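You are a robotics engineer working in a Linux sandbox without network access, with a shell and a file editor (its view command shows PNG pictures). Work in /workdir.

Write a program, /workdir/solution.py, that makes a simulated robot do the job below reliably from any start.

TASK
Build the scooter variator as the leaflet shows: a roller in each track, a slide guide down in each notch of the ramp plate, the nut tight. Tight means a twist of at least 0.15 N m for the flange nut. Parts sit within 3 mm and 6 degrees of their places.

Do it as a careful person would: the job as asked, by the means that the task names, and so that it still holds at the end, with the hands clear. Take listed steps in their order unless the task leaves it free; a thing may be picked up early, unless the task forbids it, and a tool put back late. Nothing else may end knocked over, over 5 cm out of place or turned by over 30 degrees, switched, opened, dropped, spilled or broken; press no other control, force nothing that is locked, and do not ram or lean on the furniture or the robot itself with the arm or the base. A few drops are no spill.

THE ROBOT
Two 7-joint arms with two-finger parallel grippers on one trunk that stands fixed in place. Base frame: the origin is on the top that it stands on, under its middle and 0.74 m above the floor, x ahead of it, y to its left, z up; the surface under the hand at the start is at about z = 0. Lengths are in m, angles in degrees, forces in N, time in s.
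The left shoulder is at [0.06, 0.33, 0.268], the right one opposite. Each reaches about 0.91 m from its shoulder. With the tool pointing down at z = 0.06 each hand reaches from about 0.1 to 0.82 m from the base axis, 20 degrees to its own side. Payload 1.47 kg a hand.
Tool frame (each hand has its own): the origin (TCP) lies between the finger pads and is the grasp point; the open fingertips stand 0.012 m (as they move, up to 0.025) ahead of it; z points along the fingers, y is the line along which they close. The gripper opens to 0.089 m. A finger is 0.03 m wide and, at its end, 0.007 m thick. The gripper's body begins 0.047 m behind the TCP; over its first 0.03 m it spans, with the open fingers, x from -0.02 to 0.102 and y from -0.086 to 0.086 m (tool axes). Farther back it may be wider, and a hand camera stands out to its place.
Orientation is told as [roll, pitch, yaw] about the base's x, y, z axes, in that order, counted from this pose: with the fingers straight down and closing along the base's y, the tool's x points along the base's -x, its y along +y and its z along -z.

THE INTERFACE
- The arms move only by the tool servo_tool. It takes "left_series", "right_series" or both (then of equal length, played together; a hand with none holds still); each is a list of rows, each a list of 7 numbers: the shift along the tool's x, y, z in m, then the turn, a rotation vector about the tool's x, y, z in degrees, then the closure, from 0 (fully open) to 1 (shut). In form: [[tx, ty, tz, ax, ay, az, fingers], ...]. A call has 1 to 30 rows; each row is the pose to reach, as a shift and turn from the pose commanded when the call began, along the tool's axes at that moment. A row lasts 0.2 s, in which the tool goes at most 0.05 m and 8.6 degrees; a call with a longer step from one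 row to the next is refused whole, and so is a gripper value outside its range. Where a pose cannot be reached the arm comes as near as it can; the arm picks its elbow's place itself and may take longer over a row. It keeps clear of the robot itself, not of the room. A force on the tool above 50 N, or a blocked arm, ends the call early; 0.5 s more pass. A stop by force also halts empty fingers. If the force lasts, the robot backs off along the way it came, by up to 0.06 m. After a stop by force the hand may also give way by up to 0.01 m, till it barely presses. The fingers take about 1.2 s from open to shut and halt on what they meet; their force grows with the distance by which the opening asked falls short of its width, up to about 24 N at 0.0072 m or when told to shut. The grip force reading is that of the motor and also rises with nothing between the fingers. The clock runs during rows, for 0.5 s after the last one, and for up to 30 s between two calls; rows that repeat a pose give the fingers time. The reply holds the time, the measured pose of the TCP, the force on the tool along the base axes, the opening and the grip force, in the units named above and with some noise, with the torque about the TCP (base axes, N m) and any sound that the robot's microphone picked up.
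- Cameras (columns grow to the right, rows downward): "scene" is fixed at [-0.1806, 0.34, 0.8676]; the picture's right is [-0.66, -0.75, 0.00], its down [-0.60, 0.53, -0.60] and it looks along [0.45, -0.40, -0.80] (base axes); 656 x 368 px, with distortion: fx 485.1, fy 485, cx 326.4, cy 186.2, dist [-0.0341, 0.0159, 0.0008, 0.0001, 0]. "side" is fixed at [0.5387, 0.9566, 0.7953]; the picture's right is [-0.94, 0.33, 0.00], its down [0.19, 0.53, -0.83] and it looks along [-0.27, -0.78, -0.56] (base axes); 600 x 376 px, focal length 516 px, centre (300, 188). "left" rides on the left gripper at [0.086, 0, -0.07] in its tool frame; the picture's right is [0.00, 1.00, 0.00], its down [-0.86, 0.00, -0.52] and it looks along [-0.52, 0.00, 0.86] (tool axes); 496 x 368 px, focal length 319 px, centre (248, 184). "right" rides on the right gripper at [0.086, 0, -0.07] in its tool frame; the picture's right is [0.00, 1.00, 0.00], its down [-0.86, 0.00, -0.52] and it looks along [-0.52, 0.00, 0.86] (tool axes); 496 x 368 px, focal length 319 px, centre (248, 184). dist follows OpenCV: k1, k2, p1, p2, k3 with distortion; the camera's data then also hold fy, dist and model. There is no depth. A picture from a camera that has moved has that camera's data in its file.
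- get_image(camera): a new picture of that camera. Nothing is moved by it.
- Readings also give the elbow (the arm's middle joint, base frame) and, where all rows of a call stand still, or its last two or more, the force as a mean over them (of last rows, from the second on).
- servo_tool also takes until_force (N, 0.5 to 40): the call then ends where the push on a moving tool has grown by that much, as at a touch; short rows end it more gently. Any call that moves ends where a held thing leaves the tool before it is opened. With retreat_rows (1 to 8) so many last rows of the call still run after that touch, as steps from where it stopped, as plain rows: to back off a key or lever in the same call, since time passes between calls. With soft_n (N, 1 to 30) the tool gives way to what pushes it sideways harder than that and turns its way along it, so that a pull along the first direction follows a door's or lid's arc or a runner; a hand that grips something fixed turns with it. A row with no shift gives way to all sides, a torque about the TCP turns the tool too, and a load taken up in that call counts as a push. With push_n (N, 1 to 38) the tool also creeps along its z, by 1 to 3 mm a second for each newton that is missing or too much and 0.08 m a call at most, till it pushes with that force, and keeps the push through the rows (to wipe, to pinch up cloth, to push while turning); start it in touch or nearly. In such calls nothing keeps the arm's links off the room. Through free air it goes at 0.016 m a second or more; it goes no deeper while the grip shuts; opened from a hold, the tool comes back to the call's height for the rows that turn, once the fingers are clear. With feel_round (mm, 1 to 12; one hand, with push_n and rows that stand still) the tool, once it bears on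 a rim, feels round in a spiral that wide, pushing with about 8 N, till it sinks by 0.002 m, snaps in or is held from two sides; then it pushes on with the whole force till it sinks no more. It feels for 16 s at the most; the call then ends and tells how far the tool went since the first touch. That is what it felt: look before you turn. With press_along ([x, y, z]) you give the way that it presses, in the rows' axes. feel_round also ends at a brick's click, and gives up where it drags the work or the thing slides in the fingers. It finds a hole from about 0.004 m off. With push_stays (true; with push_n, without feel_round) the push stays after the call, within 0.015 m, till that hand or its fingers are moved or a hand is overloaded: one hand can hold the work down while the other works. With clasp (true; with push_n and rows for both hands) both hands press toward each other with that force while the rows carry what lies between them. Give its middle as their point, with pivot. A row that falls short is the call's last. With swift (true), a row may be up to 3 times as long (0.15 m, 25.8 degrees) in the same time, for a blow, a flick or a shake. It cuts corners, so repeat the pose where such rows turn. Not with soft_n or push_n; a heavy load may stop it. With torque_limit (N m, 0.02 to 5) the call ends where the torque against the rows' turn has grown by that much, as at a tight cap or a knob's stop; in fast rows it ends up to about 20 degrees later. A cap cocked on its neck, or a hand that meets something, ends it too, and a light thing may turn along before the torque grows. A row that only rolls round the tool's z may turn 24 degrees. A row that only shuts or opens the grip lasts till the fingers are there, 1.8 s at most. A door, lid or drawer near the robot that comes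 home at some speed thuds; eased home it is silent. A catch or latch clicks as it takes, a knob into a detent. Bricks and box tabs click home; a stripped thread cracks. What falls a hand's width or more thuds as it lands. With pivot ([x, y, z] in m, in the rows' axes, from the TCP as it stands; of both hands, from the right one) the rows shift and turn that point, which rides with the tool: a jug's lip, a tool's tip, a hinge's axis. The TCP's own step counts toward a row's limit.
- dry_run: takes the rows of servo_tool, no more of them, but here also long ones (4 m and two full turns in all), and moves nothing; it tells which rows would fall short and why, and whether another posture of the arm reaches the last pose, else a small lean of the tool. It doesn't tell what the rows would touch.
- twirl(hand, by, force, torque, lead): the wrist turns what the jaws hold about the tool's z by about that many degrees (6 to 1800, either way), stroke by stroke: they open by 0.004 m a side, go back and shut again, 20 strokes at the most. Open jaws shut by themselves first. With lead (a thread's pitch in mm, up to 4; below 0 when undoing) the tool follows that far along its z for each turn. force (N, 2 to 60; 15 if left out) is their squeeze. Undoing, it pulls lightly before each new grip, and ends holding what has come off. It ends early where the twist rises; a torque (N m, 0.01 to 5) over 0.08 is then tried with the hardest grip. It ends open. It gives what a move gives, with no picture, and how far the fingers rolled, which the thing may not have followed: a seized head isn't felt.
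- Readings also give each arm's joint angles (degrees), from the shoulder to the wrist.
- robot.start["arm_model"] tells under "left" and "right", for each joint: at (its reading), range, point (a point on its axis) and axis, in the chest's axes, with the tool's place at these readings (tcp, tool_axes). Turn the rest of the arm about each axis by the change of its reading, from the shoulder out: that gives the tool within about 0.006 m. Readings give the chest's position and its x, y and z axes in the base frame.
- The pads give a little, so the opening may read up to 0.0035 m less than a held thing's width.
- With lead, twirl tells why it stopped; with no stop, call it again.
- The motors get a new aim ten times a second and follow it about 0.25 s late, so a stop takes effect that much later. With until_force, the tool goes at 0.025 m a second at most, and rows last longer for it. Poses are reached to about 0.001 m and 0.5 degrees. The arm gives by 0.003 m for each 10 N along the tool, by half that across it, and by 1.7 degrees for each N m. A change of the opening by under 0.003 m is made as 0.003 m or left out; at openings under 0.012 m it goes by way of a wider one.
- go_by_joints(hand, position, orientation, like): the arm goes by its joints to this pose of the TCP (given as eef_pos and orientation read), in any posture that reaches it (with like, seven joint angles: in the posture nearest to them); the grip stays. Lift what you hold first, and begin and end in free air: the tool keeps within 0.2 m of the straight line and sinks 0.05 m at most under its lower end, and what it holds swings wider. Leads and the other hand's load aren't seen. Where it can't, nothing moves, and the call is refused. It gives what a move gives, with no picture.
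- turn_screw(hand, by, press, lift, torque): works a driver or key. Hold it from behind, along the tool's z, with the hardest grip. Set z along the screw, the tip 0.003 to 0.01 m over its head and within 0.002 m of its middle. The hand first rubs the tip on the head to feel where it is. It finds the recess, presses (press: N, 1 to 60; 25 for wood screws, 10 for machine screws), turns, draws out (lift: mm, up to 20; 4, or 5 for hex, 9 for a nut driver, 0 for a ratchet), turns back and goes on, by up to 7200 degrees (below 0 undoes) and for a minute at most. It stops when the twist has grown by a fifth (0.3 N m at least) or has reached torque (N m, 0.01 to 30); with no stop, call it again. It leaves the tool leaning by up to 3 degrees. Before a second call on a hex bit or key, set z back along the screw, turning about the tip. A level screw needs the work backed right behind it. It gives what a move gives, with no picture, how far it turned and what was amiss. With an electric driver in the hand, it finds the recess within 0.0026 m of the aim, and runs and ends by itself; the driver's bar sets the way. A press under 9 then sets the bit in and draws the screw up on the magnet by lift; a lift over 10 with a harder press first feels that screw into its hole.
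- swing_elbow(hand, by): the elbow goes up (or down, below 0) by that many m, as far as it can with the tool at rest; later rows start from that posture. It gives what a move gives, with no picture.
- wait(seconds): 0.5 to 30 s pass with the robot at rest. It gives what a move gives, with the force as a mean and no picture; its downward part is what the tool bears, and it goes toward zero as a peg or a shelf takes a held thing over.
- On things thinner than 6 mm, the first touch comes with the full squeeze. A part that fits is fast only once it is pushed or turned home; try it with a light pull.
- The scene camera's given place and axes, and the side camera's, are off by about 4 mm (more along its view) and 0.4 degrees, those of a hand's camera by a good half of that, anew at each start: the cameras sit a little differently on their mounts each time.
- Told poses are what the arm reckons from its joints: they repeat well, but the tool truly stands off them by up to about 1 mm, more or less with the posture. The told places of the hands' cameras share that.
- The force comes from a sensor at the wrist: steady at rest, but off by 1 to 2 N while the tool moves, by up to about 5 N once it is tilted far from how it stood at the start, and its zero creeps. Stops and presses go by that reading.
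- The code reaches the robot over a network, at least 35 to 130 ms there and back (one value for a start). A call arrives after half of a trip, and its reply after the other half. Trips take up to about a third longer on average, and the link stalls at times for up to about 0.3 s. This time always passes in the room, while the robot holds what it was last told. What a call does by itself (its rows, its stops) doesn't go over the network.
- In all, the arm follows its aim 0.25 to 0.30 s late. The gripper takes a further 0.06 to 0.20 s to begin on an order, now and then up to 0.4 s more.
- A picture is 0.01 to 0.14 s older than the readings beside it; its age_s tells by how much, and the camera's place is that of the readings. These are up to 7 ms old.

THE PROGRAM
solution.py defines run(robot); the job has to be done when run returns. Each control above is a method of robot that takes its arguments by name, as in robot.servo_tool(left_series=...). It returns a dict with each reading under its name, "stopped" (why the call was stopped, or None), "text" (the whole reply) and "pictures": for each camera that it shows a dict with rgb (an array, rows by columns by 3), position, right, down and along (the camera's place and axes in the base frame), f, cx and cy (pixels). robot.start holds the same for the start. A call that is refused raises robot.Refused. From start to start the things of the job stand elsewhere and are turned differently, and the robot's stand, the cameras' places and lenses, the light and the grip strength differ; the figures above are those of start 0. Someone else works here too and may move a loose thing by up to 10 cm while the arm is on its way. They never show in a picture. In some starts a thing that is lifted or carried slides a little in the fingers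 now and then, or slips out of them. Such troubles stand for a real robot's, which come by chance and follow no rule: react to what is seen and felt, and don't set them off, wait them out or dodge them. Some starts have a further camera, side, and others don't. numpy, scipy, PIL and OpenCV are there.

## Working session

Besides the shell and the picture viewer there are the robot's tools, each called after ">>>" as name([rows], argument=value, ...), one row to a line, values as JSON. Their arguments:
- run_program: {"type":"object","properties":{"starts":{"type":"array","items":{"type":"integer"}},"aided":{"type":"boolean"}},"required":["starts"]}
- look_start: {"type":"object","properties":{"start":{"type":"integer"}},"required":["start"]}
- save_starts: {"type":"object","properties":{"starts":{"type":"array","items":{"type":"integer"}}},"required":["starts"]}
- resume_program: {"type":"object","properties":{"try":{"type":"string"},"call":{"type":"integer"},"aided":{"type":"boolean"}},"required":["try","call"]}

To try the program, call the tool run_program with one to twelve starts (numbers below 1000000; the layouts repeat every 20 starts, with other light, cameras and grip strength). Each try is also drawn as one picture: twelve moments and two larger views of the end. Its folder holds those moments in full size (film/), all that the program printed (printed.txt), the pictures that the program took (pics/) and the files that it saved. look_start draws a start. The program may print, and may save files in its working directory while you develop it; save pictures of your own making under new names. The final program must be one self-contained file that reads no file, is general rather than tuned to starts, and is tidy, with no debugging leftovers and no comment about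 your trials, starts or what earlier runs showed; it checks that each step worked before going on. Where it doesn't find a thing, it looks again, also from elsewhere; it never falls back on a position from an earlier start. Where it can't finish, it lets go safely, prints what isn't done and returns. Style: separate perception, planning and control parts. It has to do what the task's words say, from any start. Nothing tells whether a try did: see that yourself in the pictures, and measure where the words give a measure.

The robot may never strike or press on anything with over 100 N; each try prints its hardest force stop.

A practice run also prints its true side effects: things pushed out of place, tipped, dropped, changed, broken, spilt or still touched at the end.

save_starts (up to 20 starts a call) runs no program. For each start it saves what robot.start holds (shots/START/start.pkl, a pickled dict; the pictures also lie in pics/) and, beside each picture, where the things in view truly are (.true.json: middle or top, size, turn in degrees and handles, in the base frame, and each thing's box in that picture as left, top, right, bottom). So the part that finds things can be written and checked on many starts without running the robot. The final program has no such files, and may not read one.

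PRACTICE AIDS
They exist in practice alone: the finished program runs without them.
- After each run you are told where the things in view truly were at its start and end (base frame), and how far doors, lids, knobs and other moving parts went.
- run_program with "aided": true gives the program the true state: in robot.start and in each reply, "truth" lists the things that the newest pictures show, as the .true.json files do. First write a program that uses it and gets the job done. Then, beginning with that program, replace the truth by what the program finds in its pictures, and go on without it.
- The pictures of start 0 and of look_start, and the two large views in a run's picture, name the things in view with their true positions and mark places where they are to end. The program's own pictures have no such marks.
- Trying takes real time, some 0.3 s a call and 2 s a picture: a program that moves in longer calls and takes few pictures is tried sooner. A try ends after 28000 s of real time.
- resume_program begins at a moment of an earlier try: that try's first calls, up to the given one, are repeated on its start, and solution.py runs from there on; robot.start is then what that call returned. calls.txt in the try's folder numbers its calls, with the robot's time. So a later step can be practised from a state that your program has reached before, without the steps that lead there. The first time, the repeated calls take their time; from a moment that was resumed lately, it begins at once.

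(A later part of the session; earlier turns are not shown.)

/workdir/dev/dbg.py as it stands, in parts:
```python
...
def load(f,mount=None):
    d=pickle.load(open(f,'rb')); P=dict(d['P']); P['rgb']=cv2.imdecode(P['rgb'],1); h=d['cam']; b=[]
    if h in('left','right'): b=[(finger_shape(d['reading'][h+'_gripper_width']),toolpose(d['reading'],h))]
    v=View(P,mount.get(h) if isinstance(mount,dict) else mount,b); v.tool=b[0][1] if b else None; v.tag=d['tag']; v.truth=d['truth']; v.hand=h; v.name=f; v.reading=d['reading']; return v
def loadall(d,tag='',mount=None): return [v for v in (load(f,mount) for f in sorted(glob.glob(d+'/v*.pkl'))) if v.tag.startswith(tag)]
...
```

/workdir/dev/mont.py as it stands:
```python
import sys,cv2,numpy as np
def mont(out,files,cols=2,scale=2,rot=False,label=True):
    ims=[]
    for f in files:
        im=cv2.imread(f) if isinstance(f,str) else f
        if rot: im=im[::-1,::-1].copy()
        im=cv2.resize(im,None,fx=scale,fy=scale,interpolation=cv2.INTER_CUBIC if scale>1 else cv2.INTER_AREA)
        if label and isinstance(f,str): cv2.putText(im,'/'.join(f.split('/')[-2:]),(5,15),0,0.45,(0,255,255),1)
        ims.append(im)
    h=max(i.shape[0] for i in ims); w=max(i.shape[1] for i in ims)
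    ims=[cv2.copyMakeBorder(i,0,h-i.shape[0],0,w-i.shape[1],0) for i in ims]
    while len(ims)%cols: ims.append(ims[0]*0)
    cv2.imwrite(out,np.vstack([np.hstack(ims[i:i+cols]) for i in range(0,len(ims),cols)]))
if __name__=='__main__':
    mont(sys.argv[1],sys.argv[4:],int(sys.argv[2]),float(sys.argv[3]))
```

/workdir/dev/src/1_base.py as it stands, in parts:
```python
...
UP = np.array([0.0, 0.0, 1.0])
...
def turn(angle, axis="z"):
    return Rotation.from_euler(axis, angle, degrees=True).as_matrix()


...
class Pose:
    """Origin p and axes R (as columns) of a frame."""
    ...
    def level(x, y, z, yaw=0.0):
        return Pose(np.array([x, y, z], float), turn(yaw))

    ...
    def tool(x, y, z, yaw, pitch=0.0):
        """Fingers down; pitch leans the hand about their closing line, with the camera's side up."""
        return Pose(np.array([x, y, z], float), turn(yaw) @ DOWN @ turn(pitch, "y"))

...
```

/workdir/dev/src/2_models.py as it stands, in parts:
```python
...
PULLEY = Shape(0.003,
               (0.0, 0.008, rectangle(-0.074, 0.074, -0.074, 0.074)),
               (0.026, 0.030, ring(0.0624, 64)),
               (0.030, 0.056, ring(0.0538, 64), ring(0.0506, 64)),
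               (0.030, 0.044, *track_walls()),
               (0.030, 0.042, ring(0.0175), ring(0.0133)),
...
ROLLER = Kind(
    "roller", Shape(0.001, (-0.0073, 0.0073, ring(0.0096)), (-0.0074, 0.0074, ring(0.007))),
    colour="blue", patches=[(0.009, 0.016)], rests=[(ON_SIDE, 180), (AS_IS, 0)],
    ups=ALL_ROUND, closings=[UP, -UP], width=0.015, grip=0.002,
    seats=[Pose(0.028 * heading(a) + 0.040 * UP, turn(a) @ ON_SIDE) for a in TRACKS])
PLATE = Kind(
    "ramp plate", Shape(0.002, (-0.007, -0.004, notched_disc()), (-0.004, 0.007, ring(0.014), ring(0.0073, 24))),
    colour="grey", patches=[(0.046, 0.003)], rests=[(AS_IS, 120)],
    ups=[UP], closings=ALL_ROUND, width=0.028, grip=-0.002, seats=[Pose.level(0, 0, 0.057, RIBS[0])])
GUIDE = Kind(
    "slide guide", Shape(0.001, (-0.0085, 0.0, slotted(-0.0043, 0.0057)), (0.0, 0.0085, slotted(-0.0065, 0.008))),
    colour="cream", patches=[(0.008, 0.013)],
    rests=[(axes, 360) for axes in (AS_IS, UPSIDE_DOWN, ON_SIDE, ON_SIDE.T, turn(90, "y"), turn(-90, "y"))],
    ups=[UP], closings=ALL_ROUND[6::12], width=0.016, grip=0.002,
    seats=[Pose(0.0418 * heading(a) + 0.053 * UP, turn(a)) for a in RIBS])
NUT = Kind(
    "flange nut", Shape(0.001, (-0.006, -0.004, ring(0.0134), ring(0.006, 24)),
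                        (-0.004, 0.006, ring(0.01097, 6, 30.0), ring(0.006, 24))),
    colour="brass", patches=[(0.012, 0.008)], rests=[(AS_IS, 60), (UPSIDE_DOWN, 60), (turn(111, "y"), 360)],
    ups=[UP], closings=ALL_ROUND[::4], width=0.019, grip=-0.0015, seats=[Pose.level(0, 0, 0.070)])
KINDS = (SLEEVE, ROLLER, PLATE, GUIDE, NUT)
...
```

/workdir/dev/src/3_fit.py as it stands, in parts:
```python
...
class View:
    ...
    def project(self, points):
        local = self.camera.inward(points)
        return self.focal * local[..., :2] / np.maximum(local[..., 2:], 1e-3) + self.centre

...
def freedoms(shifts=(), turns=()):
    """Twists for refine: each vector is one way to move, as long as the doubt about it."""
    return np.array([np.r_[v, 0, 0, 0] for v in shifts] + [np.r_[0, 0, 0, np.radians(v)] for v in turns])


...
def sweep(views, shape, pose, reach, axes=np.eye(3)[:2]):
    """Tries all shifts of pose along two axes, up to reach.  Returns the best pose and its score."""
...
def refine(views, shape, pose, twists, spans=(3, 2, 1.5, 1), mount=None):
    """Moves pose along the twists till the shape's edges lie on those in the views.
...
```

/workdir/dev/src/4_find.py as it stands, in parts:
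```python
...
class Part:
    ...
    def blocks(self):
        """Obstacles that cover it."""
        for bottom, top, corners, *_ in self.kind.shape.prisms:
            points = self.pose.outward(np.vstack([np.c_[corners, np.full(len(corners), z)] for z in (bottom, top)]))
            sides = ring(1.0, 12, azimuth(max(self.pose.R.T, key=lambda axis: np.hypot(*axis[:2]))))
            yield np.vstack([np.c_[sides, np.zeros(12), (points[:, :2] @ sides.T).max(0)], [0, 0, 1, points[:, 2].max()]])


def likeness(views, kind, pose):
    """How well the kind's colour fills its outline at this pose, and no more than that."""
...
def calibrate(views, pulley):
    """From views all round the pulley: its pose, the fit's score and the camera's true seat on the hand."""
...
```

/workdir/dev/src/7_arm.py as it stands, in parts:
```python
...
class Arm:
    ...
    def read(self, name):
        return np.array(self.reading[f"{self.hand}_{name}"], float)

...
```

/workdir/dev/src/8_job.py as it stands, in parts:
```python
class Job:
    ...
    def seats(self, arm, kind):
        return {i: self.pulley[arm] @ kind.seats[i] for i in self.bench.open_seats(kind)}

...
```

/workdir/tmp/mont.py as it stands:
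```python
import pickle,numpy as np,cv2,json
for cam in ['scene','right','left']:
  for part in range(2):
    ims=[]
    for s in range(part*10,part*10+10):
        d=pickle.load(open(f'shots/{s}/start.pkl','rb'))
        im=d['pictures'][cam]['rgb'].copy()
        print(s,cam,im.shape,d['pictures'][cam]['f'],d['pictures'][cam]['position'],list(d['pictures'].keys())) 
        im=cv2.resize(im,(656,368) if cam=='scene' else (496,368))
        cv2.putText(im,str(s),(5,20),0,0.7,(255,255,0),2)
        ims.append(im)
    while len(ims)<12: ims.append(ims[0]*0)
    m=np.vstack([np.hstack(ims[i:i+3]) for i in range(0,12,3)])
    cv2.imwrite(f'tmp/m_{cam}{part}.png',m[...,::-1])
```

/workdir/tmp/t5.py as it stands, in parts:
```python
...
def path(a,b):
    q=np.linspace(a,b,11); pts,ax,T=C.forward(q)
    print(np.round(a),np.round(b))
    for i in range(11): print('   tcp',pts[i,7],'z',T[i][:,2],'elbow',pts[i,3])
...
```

>>> run_program(starts=[0,12], aided=true)

```text
start 0: the program ran to its end; ended at 657 s after 355 calls; force stops 0; side effects: none; picture: runs/016_start0/film.png
truly, at the start (base frame, m): steel sleeve middle [0.141, 0.016, 0.021], turned -122.0 degrees; roller weight middle [0.232, 0.224, 0.016], turned 2.0 degrees; roller weight middle [0.233, 0.18, 0.016], turned 2.0 degrees; roller weight middle [0.235, 0.136, 0.016], turned 2.0 degrees; roller weight middle [0.289, 0.226, 0.016], turned -178.0 degrees; roller weight middle [0.291, 0.182, 0.016], turned -178.0 degrees; roller weight middle [0.292, 0.138, 0.016], turned -178.0 degrees; ramp plate middle [0.257, -0.235, 0.007], turned 82.0 degrees; slide guide middle [0.302, -0.117, 0.009], turned 58.0 degrees; slide guide middle [0.379, 0.148, 0.009], turned 114.0 degrees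; slide guide middle [0.387, 0.188, 0.009], turned 148.0 degrees; flange nut middle [0.433, -0.025, 0.006], turned -31.0 degrees; leaflet middle [0.566, -0.015, 0.133], turned -90.0 degrees; roller board middle [0.262, 0.181, 0.004], turned -88.0 degrees; new brake pad middle [0.345, 0.556, 0.031], turned -90.0 degrees
truly, at the end (base frame, m): steel sleeve middle [0.305, -0.01, 0.029], turned -165.0 degrees; roller weight middle [0.329, 0.004, 0.04], turned -150.0 degrees; roller weight middle [0.328, -0.024, 0.04], turned -31.0 degrees; roller weight middle [0.281, -0.024, 0.04], turned 30.0 degrees; roller weight middle [0.281, 0.004, 0.04], turned 150.0 degrees; roller weight middle [0.305, 0.017, 0.04], turned -92.0 degrees; roller weight middle [0.305, -0.037, 0.04], turned 90.0 degrees; ramp plate middle [0.304, -0.01, 0.057], turned 60.0 degrees; slide guide middle [0.326, -0.046, 0.053], turned -60.0 degrees; slide guide middle [0.263, -0.01, 0.053], turned 179.0 degrees; slide guide middle [0.326, 0.026, 0.053], turned 60.0 degrees; flange nut middle [0.305, -0.01, 0.07], turned 78.0 degrees; roller board middle [0.262, 0.181, 0.004], turned -88.0 degrees

start 12: the program ran to its end; ended at 372 s after 232 calls; force stops 0; side effects: none; picture: runs/016_start12/film.png
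truly, at the start (base frame, m): steel sleeve middle [0.408, -0.286, 0.021], turned -77.0 degrees; roller weight middle [0.284, 0.243, 0.016], turned 10.0 degrees; roller weight middle [0.291, 0.2, 0.016], turned 10.0 degrees; roller weight middle [0.299, 0.156, 0.016], turned 10.0 degrees; roller weight middle [0.34, 0.253, 0.016], turned -170.0 degrees; roller weight middle [0.348, 0.209, 0.016], turned -170.0 degrees; roller weight middle [0.355, 0.166, 0.016], turned -170.0 degrees; ramp plate middle [0.208, -0.209, 0.007], turned 10.0 degrees; slide guide middle [0.237, -0.07, 0.009], turned 174.0 degrees; slide guide middle [0.361, 0.101, 0.009], turned 78.0 degrees; slide guide middle [0.469, 0.347, 0.009], turned -110.0 degrees; flange nut middle [0.312, -0.273, 0.006], turned 72.0 degrees; roller board middle [0.319, 0.205, 0.004], turned -80.0 degrees; leaflet middle [0.551, 0.045, 0.133], turned -76.0 degrees; new brake pad middle [0.395, 0.556, 0.031], turned -90.0 degrees
truly, at the end (base frame, m): steel sleeve middle [0.355, -0.01, 0.029], turned -66.0 degrees; roller weight middle [0.331, -0.024, 0.04], turned 32.0 degrees; roller weight middle [0.379, 0.004, 0.04], turned 30.0 degrees; roller weight middle [0.331, 0.004, 0.04], turned -30.0 degrees; roller weight middle [0.355, -0.038, 0.04], turned 91.0 degrees; roller weight middle [0.379, -0.024, 0.04], turned 148.0 degrees; roller weight middle [0.355, 0.018, 0.04], turned -90.0 degrees; ramp plate middle [0.208, -0.209, 0.007], turned 10.0 degrees; slide guide middle [0.237, -0.07, 0.009], turned 174.0 degrees; slide guide middle [0.361, 0.101, 0.009], turned 78.0 degrees; slide guide middle [0.469, 0.347, 0.009], turned -110.0 degrees; flange nut middle [0.312, -0.273, 0.006], turned 72.0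 degrees; roller board middle [0.319, 0.205, 0.004], turned -80.0 degrees; new brake pad middle [0.395, 0.556, 0.031], turned -90.0 degrees; leaflet middle [0.551, 0.045, 0.133], turned -76.0 degrees
the sleeve isn't where it was
no roller is in sight
no roller is in sight
no roller is in sight
```

```bash
cd /workdir && grep -n "#" runs/016_start12/log.txt | grep -v "# off" | cut -c1-220 | head -120
```

```text
23:   # calib [355.1, -9.7, 0.0] [0.0, 0.0, 0.3] 0.61
33:   # calib [355.5, -10.0, 0.0] [0.0, 0.0, 0.4] 0.54
35:   # loose [('ramp p', [209, -211, 4], np.float64(0.58)), ('roller', [284, 243, 13], 0.66), ('roller', [298, 156, 12], np.float64(0.52)), ('roller', [291, 199, 12], np.float64(0.49)), ('roller', [340, 251, 10], np.flo
39:   # locate sleeve [406.5, -281.5, 12.0] [90.0, 0.0, 165.0] 0.02
40:   # PRINT the sleeve isn't where it was
54:   # loose [('ramp p', [208, -210, 3], np.float64(0.57)), ('roller', [291, 199, 13], np.float64(0.68)), ('roller', [348, 209, 13], 0.68), ('roller', [283, 243, 13], 0.67), ('roller', [298, 156, 13], 0.68), ('roller', 
57:   # locate sleeve [401.4, -186.0, 20.7] [0.0, 0.0, 7.2] 0.57
62:   # locate sleeve [399.8, -186.0, 17.9] [-0.2, -0.6, -3.5] 0.6
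74:   # held sleeve [-0.1 -0.  36. ] d[0.9, 0.3, 0.0] r[0.0, 0.0, -0.0] 0.38
86:   # seated sleeve d[-0.6, -0.5, -2.2] r[-0.1, -0.1, 0.0] 0.18
91:   # locate roller [298.2, 156.6, 15.6] [90.0, 0.0, 6.9] 0.6
96:   # locate roller [298.7, 156.8, 16.3] [88.9, 0.1, 9.6] 0.66
108:   # held roller [-0.3  0.  27.2] d[1.4, -0.3, 0.0] r[-0.0, 0.0, -0.0] 0.57
120:   # seated roller d[-2.0, -1.3, 1.6] r[0.2, 0.2, -0.0] 0.12
121:   # seated roller d[1.4, -4.7, 0.2] r[0.5, -0.0, -0.0] 0.14
122:   # seated roller d[0.6, -0.5, 0.6] r[-0.3, 1.8, 0.0] 0.57
123:   # seated roller d[0.0, -2.4, -0.9] r[-0.2, -0.7, -0.0] 0.12
124:   # seated roller d[-1.8, -7.4, 0.9] r[0.1, 1.3, 0.0] 0.13
125:   # seated roller d[-1.5, -4.3, 0.3] r[0.2, 3.7, -0.0] 0.13
129:   # locate roller [347.7, 209.5, 15.6] [90.0, 0.0, 11.5] 0.65
134:   # locate roller [347.8, 209.3, 16.2] [90.7, 0.2, 10.5] 0.64
146:   # held roller [-0.3 -0.  27.2] d[1.4, 0.3, 0.0] r[-0.0, -0.0, 0.0] 0.7
158:   # seated roller d[2.5, -4.9, 0.8] r[0.6, 0.9, -0.0] 0.12
159:   # seated roller d[-1.6, 1.3, -2.5] r[-0.4, 3.4, 0.0] 0.13
160:   # seated roller d[0.2, 0.7, 0.2] r[0.1, -1.6, 0.0] 0.5
161:   # seated roller d[-1.4, -6.3, -0.3] r[-0.2, -1.5, 0.0] 0.12
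162:   # seated roller d[-0.9, -0.5, 2.0] r[-0.0, -0.6, -0.0] 0.11
163:   # seated roller d[-0.2, 0.4, -0.1] r[0.1, -0.5, 0.0] 0.65
167:   # locate roller [291.4, 200.0, 15.6] [90.0, 0.0, 6.6] 0.65
172:   # locate roller [291.8, 200.2, 15.0] [91.4, 0.4, 11.4] 0.67
184:   # held roller [ 0.1  0.  27.1] d[-0.4, -0.0, 0.0] r[-0.0, 0.0, 0.0] 0.6
196:   # seated roller d[-0.8, -0.1, -0.2] r[-0.2, -2.9, -0.0] 0.7
197:   # seated roller d[1.5, -3.9, 0.3] r[0.1, -0.2, -0.0] 0.13
198:   # seated roller d[-0.2, 0.9, -0.2] r[-0.0, 0.8, -0.0] 0.52
199:   # seated roller d[-0.7, -5.0, -0.2] r[0.2, 1.6, 0.0] 0.15
200:   # seated roller d[-3.8, -4.4, 0.3] r[-0.1, 1.1, -0.0] 0.12
201:   # seated roller d[-0.3, 0.1, 0.2] r[0.4, -1.5, 0.0] 0.6
205:   # locate roller [283.6, 243.3, 15.6] [90.0, 0.0, 11.1] 0.63
210:   # locate roller [283.5, 243.4, 15.6] [90.4, 0.2, 10.8] 0.67
222:   # held roller [ 0.1 -0.  27. ] d[-0.0, -0.0, -0.0] r[-0.0, 0.0, -0.0] 0.58
234:   # seated roller d[-0.8, 0.9, 0.0] r[0.4, -3.7, -0.0] 0.55
235:   # seated roller d[-1.8, -1.4, 1.4] r[0.3, -0.2, -0.0] 0.15
236:   # seated roller d[0.6, 0.1, -0.3] r[1.6, 2.9, -0.2] 0.56
237:   # seated roller d[-0.3, 0.4, 0.5] r[0.2, 1.7, -0.0] 0.62
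238:   # seated roller d[-1.4, 1.6, -2.1] r[-0.4, 2.6, 0.0] 0.14
239:   # seated roller d[0.1, 0.9, 0.1] r[1.0, -2.7, 0.0] 0.62
243:   # locate roller [340.1, 253.1, 15.6] [90.0, 0.0, 10.0] 0.62
248:   # locate roller [340.0, 253.0, 15.8] [91.0, 0.4, 9.1] 0.7
260:   # held roller [ 0.3 -0.  27.4] d[-0.6, -0.3, 0.0] r[0.0, 0.0, 0.0] 0.71
272:   # seated roller d[-0.9, 1.2, 0.1] r[-0.2, 3.6, 0.0] 0.54
273:   # seated roller d[0.3, -3.4, 0.7] r[-0.0, -1.6, -0.0] 0.16
274:   # seated roller d[0.3, -0.1, 0.5] r[0.2, 0.9, -0.1] 0.52
275:   # seated roller d[-1.1, 1.7, -0.1] r[0.5, 0.6, -0.0] 0.53
276:   # seated roller d[-0.4, 0.2, 0.6] r[0.0, 2.2, -0.0] 0.62
277:   # seated roller d[0.1, 0.9, -0.1] r[-1.0, 1.4, 0.0] 0.52
281:   # locate roller [354.6, 166.2, 15.6] [90.0, 0.0, 8.2] 0.62
286:   # locate roller [354.7, 166.2, 15.9] [88.9, -0.4, 9.2] 0.66
298:   # held roller [ 0.3  0.  26.9] d[-0.5, -0.4, 0.0] r[0.0, 0.0, -0.0] 0.66
310:   # seated roller d[-0.8, 1.2, -0.4] r[0.1, 0.1, -0.0] 0.59
311:   # seated roller d[-0.5, 1.5, 0.7] r[-0.4, 2.3, -0.0] 0.69
312:   # seated roller d[0.1, 0.5, 0.5] r[-0.2, -2.4, -0.1] 0.51
313:   # seated roller d[-1.1, 2.4, -0.0] r[0.0, 0.9, -0.0] 0.57
314:   # seated roller d[-0.3, 3.2, 0.4] r[0.1, 0.0, -0.0] 0.66
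315:   # seated roller d[-0.2, 0.7, -0.1] r[0.3, -0.0, -0.0] 0.48
316:   # PRINT no roller is in sight
330:   # loose [('ramp p', [208, -210, 4], np.float64(0.59)), ('flange', [312, -273, 3], np.float64(0.31)), ('slide ', [471, 346, 4], np.float64(0.57)), ('slide ', [360, 100, 4], np.float64(0.49)), ('slide ', [235, -70, 
331:   # PRINT no roller is in sight
344:   # loose [('ramp p', [208, -210, 3], np.float64(0.57)), ('flange', [312, -273, -3], np.float64(0.3)), ('slide ', [471, 345, 4], np.float64(0.55)), ('slide ', [360, 100, 5], np.float64(0.5)), ('slide ', [234, -70, 9
345:   # PRINT no roller is in sight
358:   # loose [('ramp p', [208, -210, 3], np.float64(0.59)), ('flange', [312, -273, 4], np.float64(0.31)), ('slide ', [471, 345, 5], np.float64(0.54)), ('slide ', [361, 100, 4], np.float64(0.5)), ('slide ', [235, -70, 9
```

```bash
cd /workdir && grep -n "" runs/016_start0/log.txt | sed -n '300,520p' | grep -v "# off" | cut -c1-200 | sed 's/J\[[^]]*\]//' | head -170
```

```text
300:190 t=281.9 servo l [0.3058, -0.0392, 0.0783] [0.2, 0.3, 90.4] F[0.2, 0.4, -0.5] w=0.0212    
301:191 t=283.1 servo l [0.3051, -0.0387, 0.1351] [0.1, 0.3, 90.4] F[0.1, 0.7, -0.6] w=0.0212    
303:192 t=284.1 go_by l [0.3048, 0.0097, 0.1355] [-0.2, -0.1, 90.3] F[0.0, 0.5, -0.2] w=0.0212    
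304:193 picture 48 left audit roller
305:194 t=286.7 go_by l [0.2855, -0.0071, 0.1353] [-0.1, -0.1, 170.3] F[0.4, 0.5, -0.5] w=0.0212    
306:195 picture 49 left audit roller
307:   # seated roller d[-1.0, 1.7, -0.1] r[0.2, -0.1, 0.0] 0.59
308:   # seated roller d[-0.9, 1.4, 0.1] r[-0.4, -3.0, 0.0] 0.64
309:   # seated roller d[0.2, -1.1, -0.1] r[0.4, 0.4, -0.0] 0.55
310:   # seated roller d[-0.3, 1.6, -0.3] r[0.6, 0.0, 0.0] 0.52
311:   # seated roller d[-0.2, 2.0, 0.1] r[0.3, 2.3, -0.0] 0.64
312:   # seated roller d[-0.5, -0.8, 0.6] r[0.2, -0.1, 0.0] 0.54
313:196 t=290.0 go_by l [0.3298, 0.3606, 0.3207] [0.4, 0.0, -109.8] F[0.2, 0.5, -0.2] w=0.0212    
314:197 t=291.5 go_by r [0.2561, -0.2347, 0.1151] [-0.1, 0.1, 120.0] F[0.0, -0.3, -0.1] w=0.0288    
315:198 t=292.8 servo r [0.2561, -0.2348, 0.1151] [-0.1, 0.0, 120.0] F[0.1, -0.3, -0.1] w=0.0396    
316:199 picture 50 right examine ramp plate
317:   # locate ramp plate [256.9, -234.8, 7.0] [0.0, 0.0, 81.8] 0.69
318:200 t=295.3 go_by r [0.3313, -0.2577, 0.146] [-4.4, 19.0, 136.2] F[-0.2, 0.1, -0.2] w=0.0396    
319:201 t=296.6 go_by r [0.3881, -0.2508, 0.182] [1.6, 35.1, 158.7] F[0.0, -0.1, -0.2] w=0.0396    
320:202 t=297.7 go_by r [0.4231, -0.2195, 0.2072] [17.7, 42.4, -169.3] F[0.3, -0.1, -0.2] w=0.0396    
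321:203 t=298.9 go_by r [0.4324, -0.1772, 0.2104] [34.7, 38.4, -135.1] F[-0.2, -0.2, 0.2] w=0.0396    
322:204 t=300.1 go_by r [0.4183, -0.1393, 0.193] [42.0, 26.7, -108.1] F[-0.2, -0.2, 0.1] w=0.0396    
323:205 t=301.2 go_by r [0.3834, -0.1222, 0.1626] [39.0, 13.4, -86.1] F[-0.1, 0.0, 0.0] w=0.0396    
324:206 t=302.4 go_by r [0.3371, -0.1335, 0.1326] [29.4, 3.2, -64.7] F[0.0, -0.1, -0.1] w=0.0396    
325:207 t=303.6 go_by r [0.2913, -0.1728, 0.1149] [15.4, -1.3, -43.6] F[-0.6, 0.0, 0.0] w=0.0396    
326:208 t=304.8 go_by r [0.2566, -0.2347, 0.1165] [0.0, -0.1, -23.2] F[0.1, -0.3, -0.1] w=0.0396    
327:209 t=308.0 servo r [0.2569, -0.2347, 0.0587] [-0.1, -0.2, -23.2] F[0.0, -0.2, -0.1] w=0.0396  {'until_force': 8}  
329:210 picture 51 right examine ramp plate
330:   # locate ramp plate [256.7, -235.0, 7.1] [0.0, -0.3, 81.8] 0.7
331:211 t=310.8 servo r [0.2567, -0.2349, 0.0459] [-0.1, -0.1, -23.3] F[0.1, -0.5, -0.2] w=0.0396    
333:212 t=312.2 servo r [0.2569, -0.2347, 0.0296] [-0.1, -0.1, -23.3] F[0.1, -0.2, -0.2] w=0.0396  {'until_force': 6}  
335:213 t=313.4 servo r [0.2569, -0.2347, 0.0295] [-0.1, -0.2, -23.3] F[0.3, -0.5, 0.0] w=0.0268    
336:214 t=315.1 servo r [0.257, -0.2342, 0.1171] [-0.1, -0.1, -23.3] F[0.1, -0.2, -2.4] w=0.0268    
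338:215 t=316.4 go_by r [0.3059, -0.1363, 0.1268] [18.2, -5.9, -21.9] F[-0.3, -0.4, -2.0] w=0.0268    
339:216 t=317.6 go_by r [0.3531, -0.0605, 0.1598] [31.7, -12.2, -25.7] F[-0.1, -0.1, -1.9] w=0.0268    
340:217 t=318.8 go_by r [0.3946, -0.0154, 0.1937] [40.4, -16.6, -33.1] F[-0.4, 0.0, -2.3] w=0.0268    
341:218 t=320.0 go_by r [0.4253, 0.002, 0.213] [43.1, -18.0, -41.6] F[-0.3, 0.0, -2.0] w=0.0268    
342:219 t=321.2 go_by r [0.4374, 0.0008, 0.2086] [38.4, -17.4, -47.1] F[-0.2, -0.1, -1.9] w=0.0268    
343:220 t=322.4 go_by r [0.4234, -0.0075, 0.1817] [28.0, -15.1, -49.5] F[-0.1, -0.1, -1.9] w=0.0268    
344:221 t=323.6 go_by r [0.3789, -0.0122, 0.147] [14.3, -9.7, -48.0] F[-0.1, -0.3, -2.3] w=0.0268    
345:222 t=324.9 go_by r [0.3053, -0.01, 0.1283] [-0.1, 0.0, -45.0] F[0.1, 0.0, -2.3] w=0.0268    
346:223 t=325.9 servo r [0.3054, -0.0099, 0.1162] [-0.1, -0.1, -45.1] F[0.0, -0.3, -2.1] w=0.0268    
348:224 picture 52 right line_up
349:   # held ramp plate [ 0.1  0.  22.5] d[-0.4, -0.0, -0.0] r[0.0, -0.0, 0.1] 0.64
350:225 t=327.1 servo r [0.3045, -0.0095, 0.1082] [-0.1, -0.1, -45.1] F[0.1, -0.2, -2.1] w=0.0268    
352:226 t=329.3 servo r [0.3047, -0.0096, 0.0788] [-0.1, 0.0, -45.1] F[-0.3, -0.2, 0.2] w=0.0268  {'until_force': 5}  
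354:227 t=330.4 servo r [0.3048, -0.0097, 0.0777] [-0.1, 0.0, -45.1] F[-0.1, -0.4, -0.2] w=0.0328    
355:228 t=331.6 servo r [0.3047, -0.0099, 0.1351] [-0.1, 0.0, -45.1] F[0.0, -0.3, -0.5] w=0.0328    
357:229 t=332.6 go_by r [0.3191, -0.0237, 0.1351] [-0.1, 0.0, -45.1] F[-0.1, -0.2, -0.2] w=0.0328    
358:230 picture 53 right audit ramp plate
359:231 t=335.1 go_by r [0.2936, -0.0266, 0.1345] [0.0, -0.1, -125.2] F[0.1, -0.4, -0.1] w=0.0328    
360:232 picture 54 right audit ramp plate
361:   # seated ramp plate d[-0.0, 0.7, 0.4] r[0.3, 0.3, 0.1] 0.55
362:233 t=337.8 go_by r [0.33, -0.3601, 0.3205] [-0.2, -0.1, 109.8] F[0.3, -0.7, -0.4] w=0.0328    
363:234 t=339.5 go_by l [0.388, 0.1882, 0.1149] [-0.2, 0.1, -120.0] F[0.0, 0.0, -0.1] w=0.0212    
364:235 t=340.8 servo l [0.388, 0.1883, 0.1151] [-0.1, 0.0, -120.0] F[0.4, 0.1, -0.1] w=0.028    
365:236 picture 55 left examine slide guide
366:   # locate slide guide [387.7, 188.1, 8.5] [0.0, 0.0, 148.0] 0.81
367:237 t=344.3 go_by l [0.3881, 0.1878, 0.1228] [-0.2, 0.1, 147.9] F[0.5, 0.4, -0.5] w=0.028    
368:238 t=347.6 servo l [0.3881, 0.188, 0.0622] [-0.2, 0.1, 148.0] F[0.2, 0.2, 0.0] w=0.028  {'until_force': 8}  
370:239 picture 56 left examine slide guide
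371:   # locate slide guide [387.5, 187.8, 8.3] [-0.1, 1.2, 148.1] 0.78
372:240 t=350.5 servo l [0.3876, 0.1882, 0.0491] [-0.2, 0.1, 148.5] F[0.5, 0.2, 0.1] w=0.028    
374:241 t=351.9 servo l [0.3879, 0.188, 0.0359] [-0.2, 0.1, 148.5] F[0.3, 0.2, 0.0] w=0.028  {'until_force': 6}  
376:242 t=353.1 servo l [0.3879, 0.188, 0.0359] [-0.2, 0.1, 148.5] F[0.4, 0.3, 0.1] w=0.016    
377:243 t=354.6 servo l [0.3879, 0.1879, 0.1235] [-0.2, 0.1, 148.5] F[0.3, 0.2, -0.4] w=0.016    
379:244 t=356.8 go_by l [0.3261, 0.0255, 0.123] [0.1, 0.2, 60.4] F[0.2, 0.3, -0.7] w=0.016    
380:245 t=357.8 servo l [0.326, 0.0259, 0.1047] [0.1, 0.2, 60.5] F[0.5, 0.3, -0.3] w=0.016    
382:246 picture 57 left line_up
383:   # held slide guide [-0.3  0.  27.4] d[0.5, -0.2, 0.0] r[-0.0, -0.0, -0.0] 0.42
384:247 t=359.1 servo l [0.326, 0.027, 0.0973] [0.1, 0.2, 60.0] F[0.6, 0.7, -0.2] w=0.016    
386:248 t=360.6 servo l [0.326, 0.0263, 0.0816] [0.0, 0.2, 60.0] F[-0.6, 0.4, 3.0] w=0.016  {'until_force': 8}  
388:249 t=361.8 servo l [0.3261, 0.0263, 0.0816] [0.0, 0.2, 60.0] F[-0.6, 0.5, 3.0] w=0.022    
389:250 t=363.0 servo l [0.3259, 0.0268, 0.1355] [0.0, 0.2, 60.0] F[0.7, 0.3, -0.4] w=0.0224    
391:251 t=364.0 go_by l [0.3153, 0.0072, 0.135] [0.1, 0.1, 60.0] F[0.5, 0.2, -0.2] w=0.0224    
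392:252 picture 58 left audit slide guide
393:253 t=366.6 go_by l [0.2896, 0.0026, 0.1348] [-0.1, -0.1, 139.9] F[0.5, 0.7, -0.2] w=0.0224    
394:254 picture 59 left audit slide guide
395:   # seated slide guide d[-0.4, 0.1, 0.3] r[-0.3, -0.1, -0.6] 0.73
396:   # seated slide guide d[1.8, -4.3, -7.7] r[-0.5, -0.4, -2.1] 0.12
397:   # seated slide guide d[2.0, -0.8, 3.3] r[0.1, -0.4, -2.1] 0.09
398:255 t=368.6 go_by l [0.3782, 0.1486, 0.115] [0.0, -0.2, -179.9] F[0.6, 0.2, -0.3] w=0.0224    
399:256 t=369.6 servo l [0.3784, 0.1483, 0.115] [0.0, -0.2, 180.0] F[0.6, 0.4, -0.1] w=0.0284    
400:257 picture 60 left examine slide guide
401:   # locate slide guide [378.9, 147.8, 8.5] [0.0, 0.0, 113.6] 0.66
402:258 t=372.7 go_by l [0.3793, 0.1474, 0.1233] [-0.2, -0.1, 113.2] F[0.6, 0.5, -0.3] w=0.0284    
403:259 t=375.9 servo l [0.3786, 0.1477, 0.0618] [-0.1, -0.1, 113.3] F[0.5, 0.0, 0.0] w=0.0284  {'until_force': 8}  
405:260 picture 61 left examine slide guide
406:   # locate slide guide [378.7, 147.7, 8.2] [0.3, 1.4, 113.8] 0.69
407:261 t=378.7 servo l [0.3791, 0.148, 0.0489] [-0.1, -0.1, 113.8] F[0.2, 0.5, -0.2] w=0.0284    
409:262 t=380.1 servo l [0.3791, 0.1476, 0.0357] [-0.1, -0.1, 113.8] F[0.3, 0.3, -0.3] w=0.0284  {'until_force': 6}  
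411:263 t=381.3 servo l [0.3792, 0.1476, 0.0358] [-0.1, -0.1, 113.8] F[0.2, 0.6, 0.0] w=0.016    
412:264 t=382.7 servo l [0.3791, 0.1476, 0.1234] [-0.1, -0.1, 113.8] F[0.3, 0.5, -0.3] w=0.016    
414:265 t=385.5 go_by l [0.2637, -0.0109, 0.1228] [0.2, 0.0, -179.6] F[0.6, 0.7, -0.3] w=0.016    
415:266 t=386.5 servo l [0.2641, -0.011, 0.1049] [0.2, 0.0, -179.6] F[0.8, 0.6, -0.4] w=0.016    
417:267 picture 62 left line_up
418:   # held slide guide [-0.3  0.  27.3] d[-0.1, -0.3, -0.0] r[0.0, 0.0, -0.0] 0.52
419:268 t=387.8 servo l [0.2632, -0.0102, 0.0973] [0.2, 0.0, 179.9] F[0.3, 0.7, -0.4] w=0.016    
421:269 t=389.2 servo l [0.2635, -0.0106, 0.0815] [0.2, 0.0, 179.9] F[0.3, 0.5, 2.4] w=0.016  {'until_force': 8}  
423:270 t=390.5 servo l [0.2636, -0.0111, 0.0814] [0.2, 0.0, 179.9] F[0.2, -0.8, 2.2] w=0.0224    
424:271 t=391.7 servo l [0.2632, -0.0098, 0.1346] [0.2, 0.0, 179.9] F[0.3, 0.3, -0.7] w=0.0224    
426:272 t=392.6 go_by l [0.2854, -0.0104, 0.1352] [0.1, -0.1, 179.9] F[0.6, 0.2, -0.5] w=0.0224    
427:273 picture 63 left audit slide guide
428:274 t=395.1 go_by l [0.3023, 0.0093, 0.1351] [0.1, 0.0, 99.8] F[0.6, 0.0, -0.3] w=0.0224    
429:275 picture 64 left audit slide guide
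430:   # seated slide guide d[-0.1, 0.2, -0.0] r[-0.6, -0.9, -1.4] 0.65
431:   # seated slide guide d[-0.1, -0.0, 0.6] r[0.0, -0.1, -0.7] 0.43
432:   # seated slide guide d[1.4, -0.2, 4.5] r[-0.8, 0.2, 3.8] 0.1
433:276 t=397.9 go_by l [0.3011, -0.1165, 0.1149] [0.0, 0.0, 119.9] F[0.4, 0.6, -0.2] w=0.0224    
434:277 t=399.8 servo l [0.3014, -0.1178, 0.115] [0.1, 0.0, 119.9] F[0.5, 0.7, -0.3] w=0.0284    
435:278 picture 65 left examine slide guide
436:   # locate slide guide [301.4, -117.7, 8.5] [0.0, 0.0, 57.5] 0.7
437:279 t=403.0 go_by l [0.3014, -0.1175, 0.1228] [-0.1, -0.1, 57.5] F[0.6, 0.2, -0.7] w=0.0284    
438:280 t=406.2 servo l [0.3011, -0.1176, 0.0617] [0.0, -0.1, 57.7] F[0.3, 0.2, -0.4] w=0.0284  {'until_force': 8}  
440:281 picture 66 left examine slide guide
441:   # locate slide guide [301.4, -117.7, 8.7] [0.3, -0.1, 57.6] 0.76
442:282 t=409.7 servo l [0.3018, -0.1175, 0.0494] [0.0, 0.0, 57.7] F[0.6, 0.4, -0.5] w=0.0284    
444:283 t=411.1 servo l [0.3016, -0.1172, 0.0353] [0.0, 0.0, 57.7] F[0.2, 0.0, -0.3] w=0.0284  {'until_force': 6}  
446:284 t=412.3 servo l [0.3016, -0.1172, 0.0354] [0.0, 0.0, 57.7] F[0.2, 0.1, 0.0] w=0.016    
447:285 t=413.7 servo l [0.301, -0.1175, 0.1224] [0.0, -0.1, 57.7] F[0.6, 0.0, -0.2] w=0.016    
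449:286 t=415.0 go_by l [0.3715, -0.1571, 0.1473] [-17.3, -5.5, 51.6] F[0.3, 0.1, -0.4] w=0.016    
450:287 t=416.2 go_by l [0.4097, -0.2042, 0.1829] [-31.9, -10.7, 43.1] F[0.7, 0.1, 0.3] w=0.016    
451:288 t=417.5 go_by l [0.4145, -0.2482, 0.2126] [-42.8, -16.5, 32.0] F[0.2, 0.3, -0.6] w=0.016    
452:289 t=418.7 go_by l [0.3911, -0.2795, 0.2249] [-48.1, -22.5, 18.4] F[1.0, 0.1, 0.9] w=0.016    
453:290 t=419.8 go_by l [0.3529, -0.2865, 0.2146] [-46.6, -27.0, 1.3] F[1.0, 0.4, -0.1] w=0.016    
454:291 t=421.1 go_by l [0.3169, -0.2647, 0.1863] [-38.4, -28.5, -18.2] F[0.7, 0.6, -0.2] w=0.016    
455:292 t=422.3 go_by l [0.2957, -0.2115, 0.1502] [-26.2, -24.0, -37.6] F[0.7, 0.1, -0.1] w=0.016    
456:293 t=423.5 go_by l [0.2997, -0.1347, 0.1236] [-13.5, -14.0, -51.8] F[0.9, 0.1, -0.2] w=0.016    
457:294 t=424.8 go_by l [0.3264, -0.0463, 0.1225] [0.2, 0.1, -59.4] F[0.5, 0.2, -0.6] w=0.016    
458:295 t=425.9 servo l [0.326, -0.0462, 0.1049] [0.1, 0.1, -59.4] F[0.4, -0.1, 0.2] w=0.016    
460:296 picture 67 left line_up
461:   # held slide guide [ 0.3  0.  26.9] d[0.1, -0.0, 0.0] r[-0.0, 0.0, 0.0] 0.45
462:297 t=427.1 servo l [0.3253, -0.0472, 0.0962] [0.1, 0.0, -60.1] F[0.7, 0.2, -0.3] w=0.016    
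464:298 t=428.6 servo l [0.3255, -0.0468, 0.0817] [0.1, 0.0, -60.1] F[0.7, 0.7, 1.9] w=0.016  {'until_force': 8}  
466:299 t=430.0 servo l [0.3263, -0.0466, 0.0816] [0.1, 0.0, -60.0] F[1.3, 0.9, 2.5] w=0.0224    
467:300 t=431.2 servo l [0.3252, -0.0472, 0.135] [0.1, 0.0, -60.1] F[0.2, 0.2, -0.1] w=0.0224    
469:301 t=434.6 go_by l [0.2647, 0.1251, 0.1693] [0.1, -0.1, -46.6] F[0.4, 0.1, 0.0] w=0.0224    
470:302 t=435.9 go_by l [0.2323, 0.043, 0.1935] [-15.7, -5.6, -34.3] F[0.8, 0.1, -0.8] w=0.0224    
471:303 t=437.1 go_by l [0.2118, -0.0351, 0.2423] [-33.8, -6.4, -21.5] F[0.2, 0.3, -0.7] w=0.0224    
472:304 t=438.3 go_by l [0.2053, -0.099, 0.3135] [-51.4, -2.1, -10.1] F[0.5, -0.3, 0.1] w=0.0224    
473:305 t=439.5 go_by l [0.2142, -0.1417, 0.3993] [-68.4, 6.6, -1.8] F[0.9, 0.1, -0.3] w=0.0224    
474:306 t=440.7 go_by l [0.2394, -0.1555, 0.4878] [-84.4, 18.7, 3.2] F[1.2, 0.3, 0.3] w=0.0224    
475:307 t=441.9 go_by l [0.2805, -0.1442, 0.5689] [-101.1, 32.1, 3.6] F[1.0, 0.4, 0.2] w=0.0224    
476:308 t=443.1 go_by l [0.3334, -0.1083, 0.63] [-120.5, 46.2, -1.7] F[1.2, 0.5, 0.6] w=0.0224    
477:309 t=444.3 go_by l [0.3944, -0.0566, 0.6614] [-149.1, 58.0, -17.7] F[1.1, 0.5, 0.5] w=0.0224    
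478:310 t=445.5 go_by l [0.4541, 0.0042, 0.6607] [169.0, 62.6, -47.9] F[1.3, 0.5, 0.9] w=0.0224    
479:311 t=446.7 go_by l [0.5048, 0.0646, 0.6256] [129.2, 57.0, -75.9] F[1.1, 0.2, 0.2] w=0.0224    
480:312 t=447.9 go_by l [0.5388, 0.1168, 0.5634] [102.4, 44.7, -89.8] F[1.1, 0.4, 0.2] w=0.0224    
481:313 t=449.1 go_by l [0.5481, 0.1571, 0.4823] [83.2, 31.8, -93.9] F[1.0, 0.2, 0.0] w=0.0224    
482:314 t=450.3 go_by l [0.5315, 0.1813, 0.3937] [66.8, 18.9, -92.6] F[0.9, 0.2, 0.5] w=0.0224    
483:315 t=451.5 go_by l [0.488, 0.1892, 0.3099] [50.4, 8.5, -86.8] F[0.1, 0.2, -0.4] w=0.0224    
484:316 t=452.7 go_by l [0.4244, 0.1813, 0.2403] [33.7, 1.3, -78.1] F[0.4, 0.4, -0.1] w=0.0224    
485:317 t=453.9 go_by l [0.3467, 0.1592, 0.1927] [16.7, -1.8, -67.4] F[0.4, 0.3, -0.3] w=0.0224    
486:318 t=455.1 go_by l [0.2647, 0.1244, 0.1695] [0.2, 0.1, -55.5] F[0.1, 0.2, -0.2] w=0.0224    
487:319 t=458.0 go_by l [0.3152, -0.028, 0.1347] [0.2, 0.0, -60.2] F[0.4, 0.5, -0.2] w=0.0224    
488:320 picture 68 left audit slide guide
489:321 t=459.3 go_by l [0.4005, -0.0307, 0.1388] [18.1, -5.8, -85.6] F[0.3, 0.0, -0.4] w=0.0224    
490:322 t=460.5 go_by l [0.4667, -0.0518, 0.1672] [34.7, 1.1, -113.1] F[0.5, -0.2, -0.2] w=0.0224    
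491:323 t=461.6 go_by l [0.5007, -0.087, 0.2041] [43.4, 17.0, -139.9] F[0.8, 1.1, -0.3] w=0.0224    
492:324 t=462.9 go_by l [0.5006, -0.1268, 0.2314] [40.4, 34.7, -169.2] F[1.1, 0.4, 0.0] w=0.0224    
493:325 t=464.0 go_by l [0.4727, -0.1559, 0.2406] [21.4, 46.8, 150.3] F[0.7, 0.5, -0.1] w=0.0224    
494:326 t=465.2 go_by l [0.4267, -0.1634, 0.227] [-4.0, 43.9, 104.3] F[0.6, 0.3, -0.4] w=0.0224    
495:327 t=466.3 go_by l [0.3795, -0.1388, 0.1973] [-15.3, 29.2, 69.9] F[0.9, 0.3, -0.3] w=0.0224    
496:328 t=467.5 go_by l [0.3426, -0.0833, 0.1616] [-12.6, 12.4, 43.9] F[0.9, -0.2, -0.4] w=0.0224    
497:329 t=468.6 go_by l [0.3242, -0.0032, 0.1352] [0.0, 0.2, 19.9] F[0.8, -0.3, -0.4] w=0.0224    
498:330 picture 69 left audit slide guide
499:   # seated slide guide d[-0.3, -0.1, -0.2] r[-0.1, -0.5, 0.2] 0.76
500:   # seated slide guide d[0.0, 0.2, 0.4] r[0.6, -0.8, -0.9] 0.63
501:   # seated slide guide d[-0.2, -0.5, 0.4] r[-0.1, -0.2, -0.4] 0.81
502:331 t=470.8 go_by l [0.4315, -0.0254, 0.115] [0.0, 0.1, 59.9] F[0.2, 0.2, -0.4] w=0.0224    
```

```bash
cd /workdir && cat >> dev/dbg.py <<'EOF'
def runcal(d):
    f='/workdir/tmp/cal_'+os.path.basename(d)+'.pkl'
    if os.path.exists(f): c=pickle.load(open(f,'rb')); return {h:Pose(*c[h][:2]) for h in c},{h:Pose(*c[h][2:]) for h in c}
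    P,M={}, {}; A=loadall(d,'calib')
    for h in('left','right'):
        V=[v for v in A if v.hand==h][:4]; P[h],s,M[h]=calibrate(V,Pose.level(*np.mean([v.tool.p[:2] for v in V],0),0,0))
    pickle.dump({h:(P[h].p,P[h].R,M[h].p,M[h].R) for h in P},open(f,'wb')); return P,M
EOF
cat > tmp/t.py <<'EOF'
exec(open('dev/dbg.py').read())
def seatfit(views,kind,seat):
    starts=[Pose(seat.p,turn(yaw)@seat.R) for yaw in ((0,15,30,45) if kind is NUT else (0,))]
    twists=freedoms(np.diag([0.001,0.001,0.0005]),np.diag([1,1,3]))
    out=[]
    for s in starts:
        p,sc,_=refine(views,kind.shape,sweep(views,kind.shape,s,0.002)[0],twists); out.append((sc,p,likeness(views,kind,p)))
    return max(out,key=itemgetter(0))
for d in ('runs/016_start0','runs/016_start12'):
    P,M=runcal(d); V=loadall(d,'audit',M); C=loadall(d,'calib',M)
    for pair in [C[:2],C[2:4],C[4:6]]+[V[i:i+2] for i in range(0,len(V),2)]:
        pul=P[pair[0].hand]; s=pair[0].tag[:12]+' '
        for v in pair: v.blocks.append((PULLEY,pul))
        for kind in KINDS:
            if kind is GUIDE and any(k in s for k in('ramp','slide','flang')):
                for v in pair: v.blocks.append((PLATE.shape,pul@PLATE.seats[0]))
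            if kind is ROLLER and 'roller' not in s: continue
            s+='| '+kind.name[:2]
            for seat in kind.seats:
                sc,p,l=seatfit(pair,kind,pul@seat); e=(p.p-(pul@seat).p)*1e3
                s+=f' {sc:.2f}/{l:.1f}'+(f'({np.hypot(*e[:2]):.1f},{e[2]:.1f})' if sc>0.4 else '')
        print(s)
EOF
python3 tmp/t.py
```

```text
calibrate | sl 0.39/-0.4| ra 0.21/0.4| sl 0.19/0.0 0.23/-0.1 0.21/-0.1| fl 0.22/0.1
calibrate | sl 0.30/-0.1| ra 0.24/0.4| sl 0.21/-0.0 0.22/-0.1 0.30/-0.0| fl 0.23/-0.0
calibrate | sl 0.31/-0.3| ra 0.28/0.4| sl 0.29/-0.0 0.22/-0.2 0.17/-0.1| fl 0.20/0.0
audit sleeve | sl 0.57/0.1(0.5,-0.4)| ra 0.23/0.5| sl 0.25/0.1 0.16/-0.1 0.25/-0.1| fl 0.29/-0.1
audit roller | sl 0.61/0.1(0.3,-0.3)| ro 0.69/0.8(0.8,0.4) 0.47/-0.0(2.5,0.1) 0.36/0.0 0.37/0.0 0.37/0.0 0.42/0.0(1.5,0.1)| ra 0.27/0.4| sl 0.27/-0.0 0.21/-0.1 0.27/0.1| fl 0.35/-0.1
audit roller | sl 0.60/0.4(0.2,-0.0)| ro 0.59/0.9(0.6,-0.1) 0.35/0.0 0.61/0.9(0.4,0.1) 0.38/0.0 0.36/0.0 0.35/0.0| ra 0.28/0.4| sl 0.18/0.0 0.19/-0.2 0.29/-0.1| fl 0.32/-0.1
audit roller | sl 0.65/0.3(0.6,-0.2)| ro 0.69/0.9(0.7,0.3) 0.46/0.0(0.7,-0.1) 0.56/0.9(0.3,0.4) 0.57/0.7(0.2,0.6) 0.30/0.0 0.40/0.0(2.8,0.1)| ra 0.24/0.3| sl 0.20/0.0 0.23/-0.0 0.22/0.1| fl 0.33/-0.1
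audit roller | sl 0.63/0.4(0.1,-0.2)| ro 0.59/0.9(0.6,0.1) 0.36/0.0 0.58/0.9(0.3,0.2) 0.57/0.8(0.3,0.2) 0.37/0.0 0.63/0.9(1.0,-0.1)| ra 0.28/0.3| sl 0.22/-0.0 0.19/-0.2 0.31/-0.0| fl 0.32/-0.2
audit roller | sl 0.59/0.6(1.0,-0.0)| ro 0.61/0.9(0.6,-0.1) 0.66/0.9(0.5,0.5) 0.53/0.9(0.3,0.0) 0.56/0.8(0.5,0.1) 0.42/-0.0(2.9,-0.4) 0.54/0.8(1.6,0.4)| ra 0.26/0.2| sl 0.16/0.0 0.19/-0.1 0.25/-0.0| fl 0.32/-0.1
audit roller | sl 0.56/0.5(1.1,0.1)| ro 0.60/0.9(0.7,0.1) 0.67/0.9(0.4,0.2) 0.54/0.9(0.5,0.3) 0.59/0.9(0.4,0.4) 0.65/0.9(0.3,1.0) 0.58/0.9(0.6,-0.4)| ra 0.30/0.1| sl 0.17/-0.0 0.19/-0.2 0.28/0.0| fl 0.31/-0.1
audit ramp p | sl 0.27/0.0| ra 0.73/0.6(0.7,0.4)| sl 0.21/-0.1 0.32/0.0 0.26/0.0| fl 0.32/0.0
audit slide  | sl 0.31/0.0| ra 0.72/0.6(0.6,0.6)| sl 0.77/0.9(0.3,0.2) 0.32/-0.3 0.30/-0.2| fl 0.35/0.0
audit slide  | sl 0.31/0.0| ra 0.69/0.5(0.5,0.6)| sl 0.74/0.8(0.2,0.0) 0.72/0.4(0.0,0.4) 0.32/0.0| fl 0.35/0.0
audit slide  | sl 0.30/0.0| ra 0.63/0.5(0.6,0.2)| sl 0.78/1.0(0.3,-0.2) 0.72/0.8(0.2,0.3) 0.83/1.0(0.5,0.3)| fl 0.31/0.0
audit flange | sl 0.35/-0.1| ra 0.51/0.4(0.6,-0.2)| sl 0.80/0.9(0.6,-0.2) 0.64/0.8(0.2,0.0) 0.76/1.0(0.7,-0.1)| fl 0.73/0.9(0.1,-0.2)
calibrate | sl 0.39/-0.3| ra 0.29/0.3| sl 0.22/0.0 0.34/-0.2 0.22/-0.0| fl 0.26/0.1
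calibrate | sl 0.43/-0.2(0.3,-0.2)| ra 0.25/0.4| sl 0.24/-0.1 0.22/-0.1 0.26/0.1| fl 0.26/0.1
calibrate | sl 0.48/-0.4(3.4,-0.3)| ra 0.26/0.4| sl 0.23/-0.0 0.20/-0.2 0.20/-0.0| fl 0.17/0.0
audit sleeve | sl 0.48/0.0(1.0,-0.0)| ra 0.21/0.4| sl 0.29/-0.1 0.18/-0.2 0.15/0.0| fl 0.25/-0.1
audit roller | sl 0.60/0.2(0.2,-0.4)| ro 0.41/0.0(2.5,0.1) 0.42/0.0(1.5,0.1) 0.57/0.9(0.7,-0.3) 0.42/0.0(2.3,0.1) 0.41/0.0(2.3,-0.1) 0.36/0.0| ra 0.29/0.4| sl 0.20/-0.1 0.24/-0.3 0.28/0.1| fl 0.35/-0.2
audit roller | sl 0.68/0.1(0.2,-0.2)| ro 0.33/0.0 0.40/-0.0 0.58/0.7(0.2,0.2) 0.41/0.0(1.3,0.1) 0.37/0.0 0.64/0.9(0.3,0.1)| ra 0.31/0.3| sl 0.22/0.0 0.31/-0.1 0.18/-0.1| fl 0.35/-0.1
audit roller | sl 0.68/0.3(0.3,-0.2)| ro 0.72/0.9(0.7,-0.1) 0.40/0.0 0.62/0.8(0.2,0.2) 0.42/0.0(1.6,0.1) 0.34/0.0 0.63/0.9(0.4,0.1)| ra 0.28/0.3| sl 0.21/-0.0 0.30/-0.1 0.28/0.1| fl 0.36/-0.1
audit roller | sl 0.58/0.4(0.1,-0.2)| ro 0.59/0.9(0.6,0.4) 0.46/-0.0(2.4,-0.0) 0.62/0.9(0.7,0.0) 0.67/0.9(0.6,0.2) 0.41/-0.0(2.3,0.0) 0.64/0.9(0.1,0.5)| ra 0.28/0.2| sl 0.31/0.1 0.24/-0.1 0.25/0.2| fl 0.36/-0.1
audit roller | sl 0.61/0.4(0.8,0.0)| ro 0.57/0.9(0.5,0.3) 0.44/0.0(0.9,0.1) 0.54/0.9(0.4,-0.0) 0.61/0.8(0.4,0.1) 0.71/0.9(0.8,0.2) 0.50/0.9(0.2,0.3)| ra 0.29/0.1| sl 0.20/-0.1 0.22/-0.2 0.32/0.1| fl 0.34/-0.1
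audit roller | sl 0.60/0.6(0.4,0.0)| ro 0.63/0.8(1.0,0.3) 0.69/0.9(0.6,0.8) 0.54/0.9(0.5,0.2) 0.64/0.8(0.4,0.3) 0.63/0.9(0.9,0.7) 0.53/0.8(0.7,0.2)| ra 0.32/0.1| sl 0.20/-0.1 0.22/-0.1 0.29/0.1| fl 0.36/-0.1
```

```bash
cd /workdir && cat > tmp/t.py <<'EOF'
exec(open('dev/dbg.py').read())
ims=[]
for d in ('runs/016_start0','runs/016_start12'):
    P,M=runcal(d); V=loadall(d,'audit',M); C=loadall(d,'calib',M)
    for v in (C[0],C[5],V[0],V[1]):
        pul=P[v.hand]; c=v.project(pul.p+0.045*UP).astype(int); r=45
        im=cv2.resize(v.rgb[c[1]-r:c[1]+r,c[0]-r:c[0]+r,::-1],None,fx=3,fy=3,interpolation=cv2.INTER_CUBIC); ims.append(im)
mont('tmp/a.png',ims,4,1)
EOF
python3 tmp/t.py
```

```text
(no output)
```

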